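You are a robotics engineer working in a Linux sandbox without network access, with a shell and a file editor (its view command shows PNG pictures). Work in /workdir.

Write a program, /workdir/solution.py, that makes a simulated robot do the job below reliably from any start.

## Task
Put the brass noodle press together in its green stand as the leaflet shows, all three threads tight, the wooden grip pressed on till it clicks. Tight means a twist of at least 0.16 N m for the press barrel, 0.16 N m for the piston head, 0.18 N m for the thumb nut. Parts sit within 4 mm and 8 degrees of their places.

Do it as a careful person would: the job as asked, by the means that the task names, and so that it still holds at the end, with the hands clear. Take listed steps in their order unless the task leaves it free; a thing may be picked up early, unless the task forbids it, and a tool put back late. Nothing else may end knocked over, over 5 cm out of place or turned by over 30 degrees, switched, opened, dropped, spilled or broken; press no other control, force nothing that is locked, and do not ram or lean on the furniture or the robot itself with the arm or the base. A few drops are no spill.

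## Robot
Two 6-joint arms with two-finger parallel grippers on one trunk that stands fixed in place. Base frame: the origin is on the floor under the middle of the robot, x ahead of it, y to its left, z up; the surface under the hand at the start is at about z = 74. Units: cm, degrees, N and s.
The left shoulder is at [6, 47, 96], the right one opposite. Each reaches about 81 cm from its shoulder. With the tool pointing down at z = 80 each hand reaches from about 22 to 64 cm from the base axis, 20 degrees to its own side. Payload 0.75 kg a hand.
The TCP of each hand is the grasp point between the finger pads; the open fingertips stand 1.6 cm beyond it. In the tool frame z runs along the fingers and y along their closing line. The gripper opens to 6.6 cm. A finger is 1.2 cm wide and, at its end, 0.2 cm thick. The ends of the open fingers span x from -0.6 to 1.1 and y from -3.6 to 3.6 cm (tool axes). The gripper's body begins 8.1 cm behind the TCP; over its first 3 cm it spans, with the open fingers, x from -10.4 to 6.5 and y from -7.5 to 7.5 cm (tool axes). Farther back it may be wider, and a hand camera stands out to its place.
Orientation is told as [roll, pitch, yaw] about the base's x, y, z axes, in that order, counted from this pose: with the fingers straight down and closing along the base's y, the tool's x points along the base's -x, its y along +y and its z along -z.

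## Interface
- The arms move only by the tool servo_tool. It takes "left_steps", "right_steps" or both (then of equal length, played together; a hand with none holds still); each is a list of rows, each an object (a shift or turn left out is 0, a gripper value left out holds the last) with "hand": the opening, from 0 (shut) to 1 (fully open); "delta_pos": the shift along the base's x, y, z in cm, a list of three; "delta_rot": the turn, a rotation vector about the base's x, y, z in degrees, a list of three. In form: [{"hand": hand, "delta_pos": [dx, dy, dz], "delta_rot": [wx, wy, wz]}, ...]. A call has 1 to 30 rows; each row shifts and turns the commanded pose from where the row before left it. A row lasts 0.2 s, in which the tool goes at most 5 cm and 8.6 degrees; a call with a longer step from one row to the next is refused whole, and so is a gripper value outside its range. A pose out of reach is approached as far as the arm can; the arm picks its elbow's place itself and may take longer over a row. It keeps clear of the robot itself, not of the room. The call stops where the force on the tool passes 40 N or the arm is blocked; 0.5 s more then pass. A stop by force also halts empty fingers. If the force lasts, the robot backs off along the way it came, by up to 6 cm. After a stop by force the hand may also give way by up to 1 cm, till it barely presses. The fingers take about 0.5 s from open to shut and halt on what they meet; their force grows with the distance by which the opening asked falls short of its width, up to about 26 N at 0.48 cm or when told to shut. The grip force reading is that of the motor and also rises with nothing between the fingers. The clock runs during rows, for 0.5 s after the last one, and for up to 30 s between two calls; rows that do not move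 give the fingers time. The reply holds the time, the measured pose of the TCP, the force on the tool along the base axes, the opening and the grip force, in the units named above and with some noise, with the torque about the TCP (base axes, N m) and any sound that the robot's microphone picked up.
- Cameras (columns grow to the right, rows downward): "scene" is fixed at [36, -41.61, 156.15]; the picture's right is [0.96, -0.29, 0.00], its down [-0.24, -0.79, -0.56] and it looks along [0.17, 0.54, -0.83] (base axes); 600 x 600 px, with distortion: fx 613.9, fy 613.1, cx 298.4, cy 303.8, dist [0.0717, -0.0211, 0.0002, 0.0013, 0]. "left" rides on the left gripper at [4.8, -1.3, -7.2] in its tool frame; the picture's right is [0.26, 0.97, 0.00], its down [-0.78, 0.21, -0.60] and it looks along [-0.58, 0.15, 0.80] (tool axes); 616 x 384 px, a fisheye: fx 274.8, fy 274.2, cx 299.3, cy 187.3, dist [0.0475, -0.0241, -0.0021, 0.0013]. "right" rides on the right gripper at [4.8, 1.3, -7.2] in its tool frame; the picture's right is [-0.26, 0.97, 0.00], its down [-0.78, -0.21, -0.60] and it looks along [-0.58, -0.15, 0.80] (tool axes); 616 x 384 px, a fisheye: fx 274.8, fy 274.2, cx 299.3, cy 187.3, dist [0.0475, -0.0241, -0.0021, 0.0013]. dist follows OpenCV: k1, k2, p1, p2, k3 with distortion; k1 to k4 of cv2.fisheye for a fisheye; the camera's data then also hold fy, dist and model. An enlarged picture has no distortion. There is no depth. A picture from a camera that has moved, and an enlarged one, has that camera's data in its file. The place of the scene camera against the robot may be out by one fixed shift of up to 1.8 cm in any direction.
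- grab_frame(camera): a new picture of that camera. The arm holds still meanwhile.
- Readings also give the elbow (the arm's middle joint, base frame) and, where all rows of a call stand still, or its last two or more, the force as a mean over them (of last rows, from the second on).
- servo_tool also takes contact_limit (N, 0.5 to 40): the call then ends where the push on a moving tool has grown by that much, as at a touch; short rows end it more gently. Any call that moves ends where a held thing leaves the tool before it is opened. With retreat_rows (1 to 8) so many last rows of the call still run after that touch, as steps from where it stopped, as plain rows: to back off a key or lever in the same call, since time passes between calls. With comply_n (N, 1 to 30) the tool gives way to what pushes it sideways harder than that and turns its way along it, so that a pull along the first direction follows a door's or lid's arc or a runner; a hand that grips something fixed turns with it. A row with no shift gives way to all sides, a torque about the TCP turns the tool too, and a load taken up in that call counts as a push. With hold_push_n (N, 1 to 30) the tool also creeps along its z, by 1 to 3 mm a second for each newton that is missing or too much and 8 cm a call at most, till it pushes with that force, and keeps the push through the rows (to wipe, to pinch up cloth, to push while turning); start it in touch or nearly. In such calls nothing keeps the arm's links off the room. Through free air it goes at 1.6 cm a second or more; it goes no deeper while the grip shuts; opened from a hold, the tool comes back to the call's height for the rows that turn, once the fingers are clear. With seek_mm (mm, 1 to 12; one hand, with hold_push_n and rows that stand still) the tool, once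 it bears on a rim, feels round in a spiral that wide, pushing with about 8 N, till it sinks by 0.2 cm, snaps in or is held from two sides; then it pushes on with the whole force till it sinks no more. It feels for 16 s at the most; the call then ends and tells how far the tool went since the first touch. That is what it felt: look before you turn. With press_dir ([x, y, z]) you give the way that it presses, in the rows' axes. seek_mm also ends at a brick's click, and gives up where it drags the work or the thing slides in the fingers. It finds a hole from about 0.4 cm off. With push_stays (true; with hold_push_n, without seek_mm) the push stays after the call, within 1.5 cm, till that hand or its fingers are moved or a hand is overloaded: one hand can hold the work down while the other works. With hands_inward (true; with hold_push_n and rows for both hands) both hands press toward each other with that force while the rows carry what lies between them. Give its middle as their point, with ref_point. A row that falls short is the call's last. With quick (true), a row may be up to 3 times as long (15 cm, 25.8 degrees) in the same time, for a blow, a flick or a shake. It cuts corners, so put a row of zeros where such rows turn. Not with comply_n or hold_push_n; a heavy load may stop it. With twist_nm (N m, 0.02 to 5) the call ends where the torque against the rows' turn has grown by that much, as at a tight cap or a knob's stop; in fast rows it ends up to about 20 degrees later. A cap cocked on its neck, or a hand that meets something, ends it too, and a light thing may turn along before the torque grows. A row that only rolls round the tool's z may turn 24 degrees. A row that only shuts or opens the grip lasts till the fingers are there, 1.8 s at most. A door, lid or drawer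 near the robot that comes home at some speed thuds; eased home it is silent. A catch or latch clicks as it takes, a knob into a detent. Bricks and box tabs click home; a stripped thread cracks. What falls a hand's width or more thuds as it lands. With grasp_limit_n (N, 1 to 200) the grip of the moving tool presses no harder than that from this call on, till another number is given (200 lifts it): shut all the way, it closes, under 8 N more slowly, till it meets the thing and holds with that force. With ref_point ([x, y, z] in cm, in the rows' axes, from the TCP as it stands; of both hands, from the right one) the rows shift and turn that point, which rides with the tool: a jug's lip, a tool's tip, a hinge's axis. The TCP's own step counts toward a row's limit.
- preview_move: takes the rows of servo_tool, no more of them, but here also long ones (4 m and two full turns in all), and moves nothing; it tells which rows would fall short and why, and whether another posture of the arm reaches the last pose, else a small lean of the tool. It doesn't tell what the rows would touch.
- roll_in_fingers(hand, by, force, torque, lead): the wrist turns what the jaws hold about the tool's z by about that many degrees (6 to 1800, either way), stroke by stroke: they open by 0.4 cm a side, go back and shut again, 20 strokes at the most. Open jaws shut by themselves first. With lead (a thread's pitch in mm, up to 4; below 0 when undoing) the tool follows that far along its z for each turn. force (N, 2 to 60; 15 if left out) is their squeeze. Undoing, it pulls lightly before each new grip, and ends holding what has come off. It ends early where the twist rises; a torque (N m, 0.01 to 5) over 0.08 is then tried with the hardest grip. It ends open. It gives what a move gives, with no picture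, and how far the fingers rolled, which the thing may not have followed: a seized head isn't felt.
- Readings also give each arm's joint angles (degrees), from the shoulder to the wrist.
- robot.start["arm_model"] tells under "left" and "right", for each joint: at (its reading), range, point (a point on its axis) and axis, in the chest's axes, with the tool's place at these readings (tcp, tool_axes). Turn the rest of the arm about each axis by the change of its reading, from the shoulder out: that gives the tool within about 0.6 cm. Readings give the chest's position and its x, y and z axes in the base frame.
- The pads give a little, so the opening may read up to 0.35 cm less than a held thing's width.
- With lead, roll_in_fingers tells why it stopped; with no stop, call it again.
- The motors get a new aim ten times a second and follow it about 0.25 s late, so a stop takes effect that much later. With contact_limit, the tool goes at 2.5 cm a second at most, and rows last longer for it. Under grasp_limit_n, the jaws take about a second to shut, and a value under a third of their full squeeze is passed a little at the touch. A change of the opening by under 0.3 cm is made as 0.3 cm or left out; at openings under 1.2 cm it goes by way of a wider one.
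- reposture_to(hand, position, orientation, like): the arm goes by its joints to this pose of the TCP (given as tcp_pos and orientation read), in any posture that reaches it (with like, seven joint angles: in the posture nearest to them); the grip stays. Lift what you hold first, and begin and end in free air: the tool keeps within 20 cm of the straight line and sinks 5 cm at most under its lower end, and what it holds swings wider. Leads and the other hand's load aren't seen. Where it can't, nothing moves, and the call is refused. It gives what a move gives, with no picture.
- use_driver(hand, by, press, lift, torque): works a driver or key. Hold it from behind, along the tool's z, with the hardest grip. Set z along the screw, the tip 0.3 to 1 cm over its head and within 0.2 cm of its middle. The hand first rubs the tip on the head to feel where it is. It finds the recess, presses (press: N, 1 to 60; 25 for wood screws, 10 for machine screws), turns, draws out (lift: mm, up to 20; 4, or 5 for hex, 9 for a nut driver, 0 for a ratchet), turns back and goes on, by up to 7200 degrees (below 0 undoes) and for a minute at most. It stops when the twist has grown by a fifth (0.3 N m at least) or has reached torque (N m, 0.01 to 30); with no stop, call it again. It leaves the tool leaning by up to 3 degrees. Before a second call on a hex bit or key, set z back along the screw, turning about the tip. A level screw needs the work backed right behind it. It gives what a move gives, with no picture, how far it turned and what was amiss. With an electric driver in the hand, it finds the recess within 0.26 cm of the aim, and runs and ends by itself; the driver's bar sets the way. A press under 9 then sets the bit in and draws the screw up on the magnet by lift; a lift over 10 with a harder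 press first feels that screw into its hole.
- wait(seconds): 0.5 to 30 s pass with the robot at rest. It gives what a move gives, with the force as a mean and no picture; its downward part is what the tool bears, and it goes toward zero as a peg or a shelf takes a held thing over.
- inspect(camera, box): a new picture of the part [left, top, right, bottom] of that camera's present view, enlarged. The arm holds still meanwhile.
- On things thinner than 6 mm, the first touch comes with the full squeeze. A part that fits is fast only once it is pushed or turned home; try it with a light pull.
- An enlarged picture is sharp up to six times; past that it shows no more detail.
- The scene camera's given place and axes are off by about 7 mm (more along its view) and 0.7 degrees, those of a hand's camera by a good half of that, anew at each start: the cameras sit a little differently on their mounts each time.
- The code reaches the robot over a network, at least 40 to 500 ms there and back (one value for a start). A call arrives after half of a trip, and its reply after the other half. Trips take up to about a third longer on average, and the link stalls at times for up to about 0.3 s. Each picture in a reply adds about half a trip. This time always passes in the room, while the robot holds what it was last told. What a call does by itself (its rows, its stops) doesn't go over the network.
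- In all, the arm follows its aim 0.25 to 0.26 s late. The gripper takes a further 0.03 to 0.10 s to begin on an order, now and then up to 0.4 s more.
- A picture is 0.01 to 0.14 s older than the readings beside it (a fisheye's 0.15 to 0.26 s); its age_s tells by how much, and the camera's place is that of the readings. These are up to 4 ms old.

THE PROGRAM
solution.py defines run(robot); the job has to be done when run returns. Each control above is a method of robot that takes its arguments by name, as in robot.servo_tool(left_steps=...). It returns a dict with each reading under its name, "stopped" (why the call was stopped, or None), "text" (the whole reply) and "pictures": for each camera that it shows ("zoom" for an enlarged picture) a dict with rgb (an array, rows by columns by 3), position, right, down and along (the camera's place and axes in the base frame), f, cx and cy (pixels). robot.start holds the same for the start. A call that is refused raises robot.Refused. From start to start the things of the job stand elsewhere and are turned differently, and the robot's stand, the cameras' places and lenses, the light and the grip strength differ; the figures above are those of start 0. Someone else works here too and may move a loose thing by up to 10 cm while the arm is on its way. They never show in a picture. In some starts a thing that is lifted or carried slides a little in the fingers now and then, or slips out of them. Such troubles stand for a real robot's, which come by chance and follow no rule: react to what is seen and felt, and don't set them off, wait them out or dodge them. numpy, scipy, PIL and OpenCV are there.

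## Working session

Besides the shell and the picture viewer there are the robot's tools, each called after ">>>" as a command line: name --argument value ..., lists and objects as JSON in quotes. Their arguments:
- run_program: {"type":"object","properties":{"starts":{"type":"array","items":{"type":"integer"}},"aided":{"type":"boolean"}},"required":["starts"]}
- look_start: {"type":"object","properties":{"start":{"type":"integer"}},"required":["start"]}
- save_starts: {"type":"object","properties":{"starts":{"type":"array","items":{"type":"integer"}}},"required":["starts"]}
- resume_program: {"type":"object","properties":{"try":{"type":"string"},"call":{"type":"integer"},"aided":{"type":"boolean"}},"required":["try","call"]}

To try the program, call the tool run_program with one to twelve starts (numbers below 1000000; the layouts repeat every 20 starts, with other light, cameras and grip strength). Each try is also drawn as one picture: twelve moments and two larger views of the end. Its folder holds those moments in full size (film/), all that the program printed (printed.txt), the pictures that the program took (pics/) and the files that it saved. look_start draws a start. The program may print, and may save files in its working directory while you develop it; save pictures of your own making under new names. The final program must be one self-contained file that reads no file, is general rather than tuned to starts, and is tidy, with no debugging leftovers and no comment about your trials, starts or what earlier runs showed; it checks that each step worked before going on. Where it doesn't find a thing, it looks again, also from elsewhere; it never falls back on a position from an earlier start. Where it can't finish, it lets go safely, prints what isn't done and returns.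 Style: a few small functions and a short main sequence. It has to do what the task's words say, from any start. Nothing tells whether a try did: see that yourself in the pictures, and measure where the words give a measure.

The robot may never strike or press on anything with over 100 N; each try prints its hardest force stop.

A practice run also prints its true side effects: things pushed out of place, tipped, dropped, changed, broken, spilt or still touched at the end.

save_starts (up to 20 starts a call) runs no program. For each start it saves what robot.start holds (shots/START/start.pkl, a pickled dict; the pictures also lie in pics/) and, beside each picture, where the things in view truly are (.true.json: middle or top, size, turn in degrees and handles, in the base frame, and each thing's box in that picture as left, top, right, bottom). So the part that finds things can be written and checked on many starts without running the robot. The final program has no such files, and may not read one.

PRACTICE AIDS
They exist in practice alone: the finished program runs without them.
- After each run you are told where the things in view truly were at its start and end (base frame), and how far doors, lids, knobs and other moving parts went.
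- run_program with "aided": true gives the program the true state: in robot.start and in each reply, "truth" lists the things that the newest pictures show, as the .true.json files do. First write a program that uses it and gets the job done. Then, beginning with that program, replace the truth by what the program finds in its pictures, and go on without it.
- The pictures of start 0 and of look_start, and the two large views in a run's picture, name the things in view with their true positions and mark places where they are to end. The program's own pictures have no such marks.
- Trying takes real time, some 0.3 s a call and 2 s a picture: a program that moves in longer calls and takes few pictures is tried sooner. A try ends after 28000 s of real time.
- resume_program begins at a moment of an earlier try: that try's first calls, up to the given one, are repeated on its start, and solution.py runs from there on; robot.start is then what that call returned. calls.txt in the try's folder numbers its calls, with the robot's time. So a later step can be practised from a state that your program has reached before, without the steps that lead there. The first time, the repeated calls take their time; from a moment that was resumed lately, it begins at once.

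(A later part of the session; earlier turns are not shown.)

>>> run_program --starts '[32,33,34,35,36,37,38,39,40,41,42,43]'

```text
start 32: the program ran to its end; ended at 1635 s after 667 calls; force stops 0; side effects: none; picture: runs/051_start32/film.png
truly, at the start (base frame, cm): lugged ring middle [48.1, 20.0, 75.6], turned -80.0 degrees; noodle disc middle [48.1, 31.0, 76.0], turned -90.0 degrees; press crank middle [47.1, -13.2, 76.7], turned -78.0 degrees; steel washer middle [47.1, -24.0, 75.8], turned -90.0 degrees; press barrel middle [61.1, 24.0, 79.1], turned -105.0 degrees; piston head middle [62.1, -13.0, 81.3], turned -90.0 degrees; thumb nut middle [55.1, -24.0, 75.8], turned -90.0 degrees; crank grip middle [63.1, -24.0, 77.1], turned -90.0 degrees; press stand middle [51.1, 4.0, 75.9], turned -90.0 degrees; press board middle [57.1, 4.0, 74.9], turned -90.0 degrees; yellow napkin middle [52.6, 56.5, 75.6], its own corners [[56.6, 60.0, 74.1], [61.0, 49.7, 75.0], [53.2, 43.6, 74.1], [39.3, 67.3, 74.1]], 34% lying open
truly, at the end (base frame, cm): lugged ring middle [51.2, 4.0, 77.0], turned -92.0 degrees; noodle disc middle [51.3, 4.1, 76.7], turned 173.0 degrees; press crank middle [51.2, 4.0, 94.7], turned -90.0 degrees; steel washer middle [51.2, 4.1, 94.5], turned -54.0 degrees; press barrel middle [51.2, 4.0, 81.1], turned -127.0 degrees; piston head middle [51.2, 4.0, 89.2], turned -65.0 degrees; thumb nut middle [51.2, 4.0, 95.5], turned -117.0 degrees; crank grip middle [51.2, -1.2, 95.9], turned -19.0 degrees; yellow napkin middle [52.6, 56.5, 75.6], its own corners [[56.6, 60.0, 74.1], [61.0, 49.7, 75.0], [53.2, 43.6, 74.1], [39.3, 67.3, 74.1]], 34% lying open; press stand middle [51.2, 3.9, 75.9], turned -90.0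 degrees

start 33: the program ran to its end; ended at 1632 s after 677 calls; force stops 0; side effects: none; picture: runs/051_start33/film.png
truly, at the start (base frame, cm): lugged ring middle [48.1, 20.0, 75.6], turned -80.0 degrees; noodle disc middle [48.1, 31.0, 76.0], turned -90.0 degrees; press crank middle [47.1, -13.2, 76.7], turned -78.0 degrees; steel washer middle [47.1, -24.0, 75.8], turned -90.0 degrees; press barrel middle [61.1, 24.0, 79.1], turned -105.0 degrees; piston head middle [62.1, -13.0, 81.3], turned -90.0 degrees; thumb nut middle [55.1, -24.0, 75.8], turned -90.0 degrees; crank grip middle [63.1, -24.0, 77.1], turned -90.0 degrees; press stand middle [51.1, 4.0, 75.9], turned -90.0 degrees; press board middle [57.1, 4.0, 74.9], turned -90.0 degrees; yellow napkin middle [52.6, 56.5, 75.6], its own corners [[56.7, 60.0, 74.1], [61.0, 49.7, 75.0], [53.3, 43.6, 74.1], [39.4, 67.2, 74.1]], 34% lying open
truly, at the end (base frame, cm): lugged ring middle [51.1, 3.9, 77.0], turned -93.0 degrees; noodle disc middle [51.1, 4.0, 76.7], turned 176.0 degrees; press crank middle [51.1, 3.9, 94.7], turned -90.0 degrees; steel washer middle [51.1, 4.0, 94.5], turned -56.0 degrees; press barrel middle [51.1, 3.9, 81.0], turned 180.0 degrees; piston head middle [51.1, 3.9, 89.2], turned -68.0 degrees; thumb nut middle [51.1, 3.9, 95.5], turned -122.0 degrees; crank grip middle [51.0, -1.3, 95.9], turned -78.0 degrees; yellow napkin middle [52.6, 56.5, 75.6], its own corners [[56.7, 60.0, 74.1], [61.0, 49.7, 75.0], [53.3, 43.6, 74.1], [39.4, 67.2, 74.1]], 34% lying open; press stand middle [51.1, 4.0, 75.9], turned -90.0 degrees

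start 34: the program ran to its end; ended at 2043 s after 720 calls; force stops 0; side effects: none; picture: runs/051_start34/film.png
truly, at the start (base frame, cm): lugged ring middle [48.1, 20.0, 75.6], turned -80.0 degrees; noodle disc middle [48.1, 31.0, 76.0], turned -90.0 degrees; press crank middle [47.1, -13.2, 76.7], turned -78.0 degrees; steel washer middle [47.1, -24.0, 75.8], turned -90.0 degrees; press barrel middle [61.1, 24.0, 79.1], turned -105.0 degrees; piston head middle [62.1, -13.0, 81.3], turned -90.0 degrees; thumb nut middle [55.1, -24.0, 75.8], turned -90.0 degrees; crank grip middle [63.1, -24.0, 77.1], turned -90.0 degrees; press stand middle [51.1, 4.0, 75.9], turned -90.0 degrees; press board middle [57.1, 4.0, 74.9], turned -90.0 degrees
truly, at the end (base frame, cm): lugged ring middle [51.2, 3.9, 77.0], turned -93.0 degrees; noodle disc middle [51.3, 4.0, 76.7], turned -53.0 degrees; press crank middle [51.2, 3.8, 94.7], turned -91.0 degrees; steel washer middle [51.2, 3.9, 94.5], turned -10.0 degrees; press barrel middle [51.2, 3.9, 81.0], turned -179.0 degrees; piston head middle [51.2, 3.9, 89.2], turned -71.0 degrees; thumb nut middle [51.2, 3.9, 95.5], turned -138.0 degrees; crank grip middle [51.1, -1.4, 95.9], turned -15.0 degrees; yellow napkin middle [52.6, 56.5, 75.6], its own corners [[56.7, 60.0, 74.1], [61.0, 49.7, 75.0], [53.3, 43.6, 74.1], [39.4, 67.2, 74.1]], 34% lying open; press stand middle [51.2, 3.9, 75.9], turned -90.0 degrees
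Mishap: the ring is no longer under the hand

start 35: the program ran to its end; ended at 1700 s after 664 calls; force stops 0; side effects: none; picture: runs/051_start35/film.png
truly, at the start (base frame, cm): lugged ring middle [48.1, 20.0, 75.6], turned -80.0 degrees; noodle disc middle [48.1, 31.0, 76.0], turned -90.0 degrees; press crank middle [47.1, -13.2, 76.7], turned -78.0 degrees; steel washer middle [47.1, -24.0, 75.8], turned -90.0 degrees; press barrel middle [61.1, 24.0, 79.1], turned -105.0 degrees; piston head middle [62.1, -13.0, 81.3], turned -90.0 degrees; thumb nut middle [55.1, -24.0, 75.8], turned -90.0 degrees; crank grip middle [63.1, -24.0, 77.1], turned -90.0 degrees; press stand middle [51.1, 4.0, 75.9], turned -90.0 degrees; press board middle [57.1, 4.0, 74.9], turned -90.0 degrees
truly, at the end (base frame, cm): lugged ring middle [51.2, 3.9, 77.0], turned -93.0 degrees; noodle disc middle [51.2, 4.0, 76.7], turned -48.0 degrees; press crank middle [51.2, 3.9, 94.7], turned -90.0 degrees; steel washer middle [51.2, 3.8, 94.5], turned -45.0 degrees; press barrel middle [51.2, 3.9, 81.0], turned 174.0 degrees; piston head middle [51.2, 3.9, 89.2], turned -67.0 degrees; thumb nut middle [51.2, 3.9, 95.5], turned -121.0 degrees; crank grip middle [51.2, -1.3, 95.9], turned -83.0 degrees; yellow napkin middle [52.6, 56.5, 75.6], its own corners [[56.6, 60.0, 74.1], [61.0, 49.7, 75.0], [53.2, 43.6, 74.1], [39.3, 67.3, 74.1]], 34% lying open; press stand middle [51.2, 3.9, 75.9], turned -90.0 degrees

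start 36: the program ran to its end; ended at 1754 s after 645 calls; force stops 0; side effects: none; picture: runs/051_start36/film.png
truly, at the start (base frame, cm): lugged ring middle [48.1, 20.0, 75.6], turned -80.0 degrees; noodle disc middle [48.1, 31.0, 76.0], turned -90.0 degrees; press crank middle [47.1, -13.2, 76.7], turned -78.0 degrees; steel washer middle [47.1, -24.0, 75.8], turned -90.0 degrees; press barrel middle [61.1, 24.0, 79.1], turned -105.0 degrees; piston head middle [62.1, -13.0, 81.3], turned -90.0 degrees; thumb nut middle [55.1, -24.0, 75.8], turned -90.0 degrees; crank grip middle [63.1, -24.0, 77.1], turned -90.0 degrees; press stand middle [51.1, 4.0, 75.9], turned -90.0 degrees; press board middle [57.1, 4.0, 74.9], turned -90.0 degrees
truly, at the end (base frame, cm): lugged ring middle [51.2, 3.8, 77.0], turned -92.0 degrees; noodle disc middle [51.2, 3.8, 76.7], turned 179.0 degrees; press crank middle [51.2, 3.9, 94.7], turned -90.0 degrees; steel washer middle [51.1, 3.9, 94.5], turned -37.0 degrees; press barrel middle [51.2, 3.8, 81.1], turned -124.0 degrees; piston head middle [51.2, 3.8, 89.2], turned -69.0 degrees; thumb nut middle [51.2, 3.8, 95.5], turned -124.0 degrees; crank grip middle [51.1, -1.3, 95.9], turned -7.0 degrees; yellow napkin middle [52.6, 56.5, 75.6], its own corners [[56.7, 60.0, 74.1], [61.0, 49.7, 75.0], [53.3, 43.6, 74.1], [39.4, 67.2, 74.1]], 34% lying open; press stand middle [51.2, 3.9, 75.9], turned -90.0 degrees

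start 37: the program ran to its end; ended at 2107 s after 794 calls; force stops 0; side effects: none; picture: runs/051_start37/film.png
truly, at the start (base frame, cm): lugged ring middle [48.1, 20.0, 75.6], turned -80.0 degrees; noodle disc middle [48.1, 31.0, 76.0], turned -90.0 degrees; press crank middle [47.1, -13.2, 76.7], turned -78.0 degrees; steel washer middle [47.1, -24.0, 75.8], turned -90.0 degrees; press barrel middle [61.1, 24.0, 79.1], turned -105.0 degrees; piston head middle [62.1, -13.0, 81.3], turned -90.0 degrees; thumb nut middle [55.1, -24.0, 75.8], turned -90.0 degrees; crank grip middle [63.1, -24.0, 77.1], turned -90.0 degrees; press stand middle [51.1, 4.0, 75.9], turned -90.0 degrees; press board middle [57.1, 4.0, 74.9], turned -90.0 degrees
truly, at the end (base frame, cm): lugged ring middle [51.2, 3.9, 77.0], turned -93.0 degrees; noodle disc middle [51.2, 3.9, 76.7], turned -42.0 degrees; press crank middle [51.2, 3.9, 94.7], turned -90.0 degrees; steel washer middle [51.2, 3.9, 94.5], turned -56.0 degrees; press barrel middle [51.2, 3.9, 81.0], turned -179.0 degrees; piston head middle [51.2, 3.9, 89.2], turned -65.0 degrees; thumb nut middle [51.2, 3.9, 95.5], turned -118.0 degrees; crank grip middle [51.2, -1.3, 95.9], turned -14.0 degrees; yellow napkin middle [52.6, 56.5, 75.6], its own corners [[56.6, 60.0, 74.1], [61.0, 49.7, 75.0], [53.2, 43.6, 74.1], [39.3, 67.3, 74.1]], 34% lying open; press stand middle [51.2, 3.9, 75.9], turned -90.0 degrees
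Mishap: the right arm was stopped: stopped in row 6 (right hand): the held thing left the tool; the commanded pose is now the measured one

start 38: the program ran to its end; ended at 1932 s after 675 calls; force stops 0; side effects: none; picture: runs/051_start38/film.png
truly, at the start (base frame, cm): lugged ring middle [48.1, 20.0, 75.6], turned -80.0 degrees; noodle disc middle [48.1, 31.0, 76.0], turned -90.0 degrees; press crank middle [47.1, -13.2, 76.7], turned -78.0 degrees; steel washer middle [47.1, -24.0, 75.8], turned -90.0 degrees; press barrel middle [61.1, 24.0, 79.1], turned -105.0 degrees; piston head middle [62.1, -13.0, 81.3], turned -90.0 degrees; thumb nut middle [55.1, -24.0, 75.8], turned -90.0 degrees; crank grip middle [63.1, -24.0, 77.1], turned -90.0 degrees; press stand middle [51.1, 4.0, 75.9], turned -90.0 degrees; press board middle [57.1, 4.0, 74.9], turned -90.0 degrees
truly, at the end (base frame, cm): lugged ring middle [51.2, 4.1, 77.0], turned -93.0 degrees; noodle disc middle [51.2, 4.2, 76.7], turned -179.0 degrees; press crank middle [51.2, 4.1, 94.7], turned -89.0 degrees; steel washer middle [51.3, 4.1, 94.5], turned -49.0 degrees; press barrel middle [51.2, 4.1, 81.0], turned 176.0 degrees; piston head middle [51.2, 4.1, 89.2], turned -64.0 degrees; thumb nut middle [51.2, 4.1, 95.5], turned -130.0 degrees; crank grip middle [51.3, -1.1, 95.9], turned -14.0 degrees; yellow napkin middle [52.6, 56.5, 75.6], its own corners [[56.7, 60.0, 74.1], [61.0, 49.7, 75.0], [53.3, 43.6, 74.1], [39.4, 67.2, 74.1]], 34% lying open; press stand middle [51.2, 4.0, 75.9], turned -90.0 degrees

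start 39: the program ran to its end; ended at 1897 s after 697 calls; force stops 0; side effects: none; picture: runs/051_start39/film.png
truly, at the start (base frame, cm): lugged ring middle [48.1, 20.0, 75.6], turned -80.0 degrees; noodle disc middle [48.1, 31.0, 76.0], turned -90.0 degrees; press crank middle [47.1, -13.2, 76.7], turned -78.0 degrees; steel washer middle [47.1, -24.0, 75.8], turned -90.0 degrees; press barrel middle [61.1, 24.0, 79.1], turned -105.0 degrees; piston head middle [62.1, -13.0, 81.3], turned -90.0 degrees; thumb nut middle [55.1, -24.0, 75.8], turned -90.0 degrees; crank grip middle [63.1, -24.0, 77.1], turned -90.0 degrees; press stand middle [51.1, 4.0, 75.9], turned -90.0 degrees; press board middle [57.1, 4.0, 74.9], turned -90.0 degrees
truly, at the end (base frame, cm): lugged ring middle [51.2, 4.0, 77.0], turned -93.0 degrees; noodle disc middle [51.1, 4.1, 76.7], turned -174.0 degrees; press crank middle [51.2, 4.0, 94.7], turned -90.0 degrees; steel washer middle [51.2, 4.0, 94.5], turned -49.0 degrees; press barrel middle [51.2, 4.0, 81.0], turned -179.0 degrees; piston head middle [51.2, 4.0, 89.2], turned -70.0 degrees; thumb nut middle [51.2, 4.0, 95.5], turned -117.0 degrees; crank grip middle [51.2, -1.2, 95.9], turned -11.0 degrees; yellow napkin middle [52.6, 56.5, 75.6], its own corners [[56.7, 60.0, 74.1], [61.0, 49.7, 75.0], [53.3, 43.6, 74.1], [39.4, 67.2, 74.1]], 34% lying open; press stand middle [51.1, 3.9, 75.9], turned -90.0 degrees
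Mishap: the right arm was stopped: stopped in row 5 (right hand): the held thing left the tool; the commanded pose is now the measured one

start 40: the program ran to its end; ended at 1765 s after 705 calls; force stops 0; side effects: none; picture: runs/051_start40/film.png
truly, at the start (base frame, cm): lugged ring middle [48.1, 20.0, 75.6], turned -80.0 degrees; noodle disc middle [48.1, 31.0, 76.0], turned -90.0 degrees; press crank middle [47.1, -13.2, 76.7], turned -78.0 degrees; steel washer middle [47.1, -24.0, 75.8], turned -90.0 degrees; press barrel middle [61.1, 24.0, 79.1], turned -105.0 degrees; piston head middle [62.1, -13.0, 81.3], turned -90.0 degrees; thumb nut middle [55.1, -24.0, 75.8], turned -90.0 degrees; crank grip middle [63.1, -24.0, 77.1], turned -90.0 degrees; press stand middle [51.1, 4.0, 75.9], turned -90.0 degrees; press board middle [57.1, 4.0, 74.9], turned -90.0 degrees
truly, at the end (base frame, cm): lugged ring middle [51.2, 3.9, 77.0], turned -91.0 degrees; noodle disc middle [51.2, 4.1, 76.7], turned 163.0 degrees; press crank middle [51.2, 3.9, 94.7], turned -89.0 degrees; steel washer middle [51.2, 3.9, 94.5], turned -8.0 degrees; press barrel middle [51.2, 3.9, 81.0], turned 180.0 degrees; piston head middle [51.2, 3.9, 89.2], turned -66.0 degrees; thumb nut middle [51.2, 3.9, 95.5], turned -50.0 degrees; crank grip middle [51.4, -1.3, 95.9], turned -19.0 degrees; yellow napkin middle [52.6, 56.5, 75.6], its own corners [[56.7, 60.0, 74.1], [61.0, 49.7, 75.0], [53.3, 43.6, 74.1], [39.4, 67.2, 74.1]], 34% lying open; press stand middle [51.2, 4.0, 75.9], turned -90.0 degrees
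Mishap: the nut is no longer under the hand

start 41: the program ran to its end; ended at 1660 s after 662 calls; force stops 0; side effects: none; picture: runs/051_start41/film.png
truly, at the start (base frame, cm): lugged ring middle [48.1, 20.0, 75.6], turned -80.0 degrees; noodle disc middle [48.1, 31.0, 76.0], turned -90.0 degrees; press crank middle [47.1, -13.2, 76.7], turned -78.0 degrees; steel washer middle [47.1, -24.0, 75.8], turned -90.0 degrees; press barrel middle [61.1, 24.0, 79.1], turned -105.0 degrees; piston head middle [62.1, -13.0, 81.3], turned -90.0 degrees; thumb nut middle [55.1, -24.0, 75.8], turned -90.0 degrees; crank grip middle [63.1, -24.0, 77.1], turned -90.0 degrees; press stand middle [51.1, 4.0, 75.9], turned -90.0 degrees; press board middle [57.1, 4.0, 74.9], turned -90.0 degrees
truly, at the end (base frame, cm): lugged ring middle [51.2, 4.1, 77.0], turned -92.0 degrees; noodle disc middle [51.2, 4.2, 76.7], turned -178.0 degrees; press crank middle [51.2, 4.2, 94.7], turned -90.0 degrees; steel washer middle [51.2, 4.2, 94.5], turned -52.0 degrees; press barrel middle [51.2, 4.1, 81.0], turned 178.0 degrees; piston head middle [51.2, 4.1, 89.2], turned -64.0 degrees; thumb nut middle [51.2, 4.1, 95.5], turned -119.0 degrees; crank grip middle [51.3, -1.0, 95.9], turned -15.0 degrees; yellow napkin middle [52.6, 56.5, 75.6], its own corners [[56.7, 60.0, 74.1], [61.0, 49.7, 75.0], [53.3, 43.6, 74.1], [39.4, 67.2, 74.1]], 34% lying open; press stand middle [51.2, 4.1, 75.9], turned -90.0 degrees

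start 42: the program ran to its end; ended at 1743 s after 680 calls; force stops 0; side effects: none; picture: runs/051_start42/film.png
truly, at the start (base frame, cm): lugged ring middle [48.1, 20.0, 75.6], turned -80.0 degrees; noodle disc middle [48.1, 31.0, 76.0], turned -90.0 degrees; press crank middle [47.1, -13.2, 76.7], turned -78.0 degrees; steel washer middle [47.1, -24.0, 75.8], turned -90.0 degrees; press barrel middle [61.1, 24.0, 79.1], turned -105.0 degrees; piston head middle [62.1, -13.0, 81.3], turned -90.0 degrees; thumb nut middle [55.1, -24.0, 75.8], turned -90.0 degrees; crank grip middle [63.1, -24.0, 77.1], turned -90.0 degrees; press stand middle [51.1, 4.0, 75.9], turned -90.0 degrees; press board middle [57.1, 4.0, 74.9], turned -90.0 degrees
truly, at the end (base frame, cm): lugged ring middle [51.2, 4.0, 77.0], turned -92.0 degrees; noodle disc middle [51.3, 4.1, 76.7], turned -59.0 degrees; press crank middle [51.2, 4.0, 94.7], turned -89.0 degrees; steel washer middle [51.2, 3.9, 94.5], turned -13.0 degrees; press barrel middle [51.2, 4.0, 81.0], turned 179.0 degrees; piston head middle [51.2, 4.0, 89.2], turned -63.0 degrees; thumb nut middle [51.2, 4.0, 95.5], turned -123.0 degrees; crank grip middle [51.3, -1.2, 95.9], turned -14.0 degrees; yellow napkin middle [52.6, 56.5, 75.6], its own corners [[56.7, 60.0, 74.1], [61.0, 49.7, 75.0], [53.3, 43.6, 74.1], [39.4, 67.2, 74.1]], 34% lying open; press stand middle [51.2, 4.0, 75.9], turned -90.0 degrees

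start 43: the program ran to its end; ended at 1892 s after 706 calls; force stops 0; side effects: none; picture: runs/051_start43/film.png
truly, at the start (base frame, cm): lugged ring middle [48.1, 20.0, 75.6], turned -80.0 degrees; noodle disc middle [48.1, 31.0, 76.0], turned -90.0 degrees; press crank middle [47.1, -13.2, 76.7], turned -78.0 degrees; steel washer middle [47.1, -24.0, 75.8], turned -90.0 degrees; press barrel middle [61.1, 24.0, 79.1], turned -105.0 degrees; piston head middle [62.1, -13.0, 81.3], turned -90.0 degrees; thumb nut middle [55.1, -24.0, 75.8], turned -90.0 degrees; crank grip middle [63.1, -24.0, 77.1], turned -90.0 degrees; press stand middle [51.1, 4.0, 75.9], turned -90.0 degrees
truly, at the end (base frame, cm): lugged ring middle [51.2, 4.0, 77.0], turned -92.0 degrees; noodle disc middle [51.2, 4.2, 76.7], turned 164.0 degrees; press crank middle [51.2, 4.0, 94.7], turned -90.0 degrees; steel washer middle [51.2, 4.1, 94.5], turned -11.0 degrees; press barrel middle [51.2, 4.0, 81.0], turned 178.0 degrees; piston head middle [51.2, 4.0, 89.2], turned -66.0 degrees; thumb nut middle [51.2, 4.0, 95.5], turned -122.0 degrees; crank grip middle [51.2, -1.2, 95.9], turned -62.0 degrees; yellow napkin middle [52.6, 56.5, 75.6], its own corners [[56.7, 60.0, 74.1], [61.0, 49.7, 75.0], [53.3, 43.6, 74.1], [39.4, 67.2, 74.1]], 34% lying open; press stand middle [51.2, 4.0, 75.9], turned -90.0 degrees
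Mishap: the grip is no longer under the hand
```

```bash
cd /workdir && for s in 32 33 34 35 36 37 38 39 40 41 42 43; do echo "== $s"; cat runs/051_start$s/printed.txt; done; ls runs/051_start32; head -c 1500 runs/051_start32/calls.txt; echo; grep -n "class Wrench" -A150 src/f_job.py
```

```text
== 32
== 33
== 34
Mishap: the ring is no longer under the hand
== 35
== 36
== 37
Mishap: the right arm was stopped: stopped in row 6 (right hand): the held thing left the tool; the commanded pose is now the measured one
== 38
== 39
Mishap: the right arm was stopped: stopped in row 5 (right hand): the held thing left the tool; the commanded pose is now the measured one
== 40
Mishap: the nut is no longer under the hand
== 41
== 42
== 43
Mishap: the grip is no longer under the hand
calls.txt
film
film.png
pics
printed.txt
solution.py
1 3.9 s servo_tool
2 7.7 s servo_tool
3 7.8 s inspect
4 7.9 s inspect
5 12.3 s servo_tool
6 12.4 s inspect
7 15.4 s servo_tool
8 15.4 s inspect
9 19.5 s servo_tool
10 19.6 s inspect
11 22.5 s servo_tool
12 22.6 s inspect
13 26.8 s servo_tool
14 26.9 s inspect
15 31.0 s servo_tool
16 31.1 s inspect
17 34.0 s servo_tool
18 34.1 s inspect
19 39.5 s servo_tool
20 44.6 s servo_tool
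21 44.6 s inspect
22 48.5 s servo_tool
23 48.5 s inspect
24 53.1 s servo_tool
25 53.1 s inspect
26 56.5 s servo_tool
27 56.6 s inspect
28 61.1 s servo_tool
29 61.2 s inspect
30 65.7 s servo_tool
31 65.8 s inspect
32 69.1 s servo_tool
33 69.2 s inspect
34 73.9 s servo_tool
35 74.0 s inspect
36 74.1 s inspect
37 78.1 s servo_tool
38 82.0 s servo_tool
39 82.1 s inspect
40 85.9 s servo_tool
41 86.0 s inspect
42 86.2 s inspect
43 86.4 s inspect
44 86.5 s inspect
45 86.7 s inspect
46 86.9 s inspect
47 87.1 s inspect
48 87.2 s inspect
49 121.0 s servo_tool
50 121.2 s inspect
51 121.5 s inspect
52 124.8 s servo_tool
53 128.9 s servo_tool
54 129.0 s inspect
55 130.5 s servo_tool
56 133.5 s servo_tool
57 136.5 s servo_tool
58 136.6 s inspect
59 138.2 s servo_tool
60 139.6 s servo_tool
61 141.0 s servo_tool
62 142.4 s servo_tool
63 143.8 s servo_tool
64 145.1 s servo_tool
65 150.7 s servo_tool
66 150.8 s inspect
67 151.1 s inspect
68 152.5 s servo_tool
69 155.5 s servo_tool
70 158.5 s servo_tool
71 158.6 s inspect
72 158.9 s inspect
73 162.1 s servo_tool
74 165.0 s servo_tool
75 166.4 s servo_tool
76 167.8 s servo
333:class Wrench:
334-    """A leaning hand that works round the upright axis through a point of a threaded part."""
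335-    name: str
336-    arm: Arm
337-    lean: float
338-    point: np.ndarray
339-
340-    def at(self, heading, sink=0.0):
341-        return leaning(self.point - UP * sink, self.lean, heading, PARTS[self.name].back)
342-
343-    def arc(self, turn, sink=0.0):
344-        """Joint aims for a turn from where the hand is. Sinking a little keeps the work down in its stand."""
345-        start, turns = bearing(self.arm.pose[:, 2]), np.linspace(0, turn, int(abs(turn) / 5) + 2)[1:]
346-        return self.arm.course([self.at(start + turn, sink * min(abs(turn) / 15, 1)) for turn in turns])
347-
348-    def swing(self, heading):
349-        """Swings the open hand to a heading, again and with a truer aim if it ends off the axis."""
350-        arm, T = self.arm, self.at(heading)
351-        for _ in range(6):
352-            if heading - bearing(arm.pose[:, 2]) < 10:
353-                arm.move(*self.arc(heading - 20 - bearing(arm.pose[:, 2])))
354-            arm.move(*self.arc(heading - bearing(arm.pose[:, 2])))
355-            miss = arm.miss(T, self.point)
356-            arm.trim += 0.6 * (arm.reach(T, arm.q) - arm.q)
357-            if norm(miss[:2]) < 0.25 and abs(miss[2]) < 0.25:
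358-                return
359-        raise Trouble("the hand does not come back to the start of its stroke")
360-
361-    def stroke(self, turn, **limit):
362-        """Grips the part, turns it clockwise and lets go: (degrees turned, whether the twist ended the stroke)."""
363-        arm, part = self.arm, PARTS[self.name]
364-        if abs(arm.grip(0) + 0.1 - part.width) > 0.4:
365-            raise Trouble(f"the fingers missed the {self.name}")
366-        before = arm.pose
367-        arm.send(self.arc(-turn, 0.3), **limit)
368-        turned, firm = -gap(before, arm.pose)[5], "torque" in str(arm.reply["stopped"])
369-        arm.grip(part.opening)
370-        return turned, firm
371-
372-
373-def sunk(bench, arm, name):
374-    """Looks how far a part has gone down its thread."""
375-    if not (bench.look(arm.camera, name, 0.15, 0.2, 0.3) and tilt_of(bench[name].pose) < 5):
376-        raise Trouble(f"the {name} is not seen upright in its place")
377-    return seat(bench, name)[2, 3] - bench[name].pose[2, 3]
378-
379-
380-def run_down(wrench, first, last, rest):
381-    """Turns a part down the rest of its thread; tells whether the twist rose at two headings, or once it was due."""
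382-    due, top, total = 360 * rest / PARTS[wrench.name].pitch, wrench.point, 0
383-    span, firm = first - last, False
384-    while total < 2 * due + 360:
385-        was_firm, (turned, firm) = firm, wrench.stroke(span, twist_nm=TWIST)
386-        if firm and (was_firm or total > due + 30):
387-            return True
388-        total, span = total + max(turned, NIP), NIP if firm else min(span + 10, first - last)
389-        wrench.point = top - UP * rest * total / max(due, total)
390-        wrench.swing(last + 20 if firm and turned < 30 else first)
391-    return False
392-
393-
394-def tighten(bench, name):
395-    """Screws a part down and nips it up with short strokes, in which the fingers slip at well over the twist asked."""
396-    part, thing = PARTS[name], bench[name]
397-    sunk(bench, overlook(bench, thing.pose[:3, 3]), name)
398-    arm, lean, first, last = plan_strokes(bench, name)
399-    wrench = Wrench(name, arm, lean, apply(thing.pose, UP * (part.height + 2.5)))
400-    take_turn(bench, arm).grip(part.opening)
401-    travel(bench, arm, wrench.at(first))
402-    rest = max(THREAD - sunk(bench, arm, name), 0)
403-    wrench.point = apply(thing.pose, UP * part.height)
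404-    arm.settle(wrench.at(first, -2), wrench.point + 2 * UP, 0.12)
405-    if arm.lower(wrench.at(first), wrench.point) > 0.5:
406-        raise Trouble(f"the fingers do not get down to the {name}")
407-    firm = run_down(wrench, first, last, rest)
408-    for _ in range(3):
409-        wrench.swing(first)
410-        wrench.stroke(NIP)
411-    arm.go(raised(arm.pose, 3))
412-    thing.pose = raised(thing.pose, -rest)
413-    if sunk(bench, arm, name) < THREAD / 2 or not firm:
414-        raise Trouble(f"the {name} is not tight")
415-
416-
417-# ---------------------------------------------------------------- the job
418-
419-def attempt(step, bench, name):
420-    """Does a step, and after a mishap clears the hands and begins it anew."""
421-    for mishaps in range(6):
422-        try:
423-            if mishaps:
424-                let_go(bench)
425-            return step(bench, name)
426-        except Trouble as trouble:
427-            print(f"Mishap: {trouble}")
428-            bench.lost.add(name)
429-    raise Trouble(f"the {name} has gone wrong too often")
430-
431-
432-def run(robot):
433-    bench, to_do = Bench(robot), list(PARTS)
434-    try:
435-        seek_stand(bench)
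436-        calibrate(bench)
437-        take_stock(bench)
438-        for name, part in PARTS.items():
439-            attempt(fit, bench, name)
440-            if part.pitch:
441-                attempt(tighten, bench, name)
442-            to_do.remove(name)
443-    except (Trouble, robot.Refused) as trouble:
444-        print(f"{trouble}. Not done: {', '.join(to_do)}")
445-    try:
446-        let_go(bench)
447-    except (Trouble, robot.Refused) as trouble:
448-        print(f"The hands are not clear: {trouble}")
```

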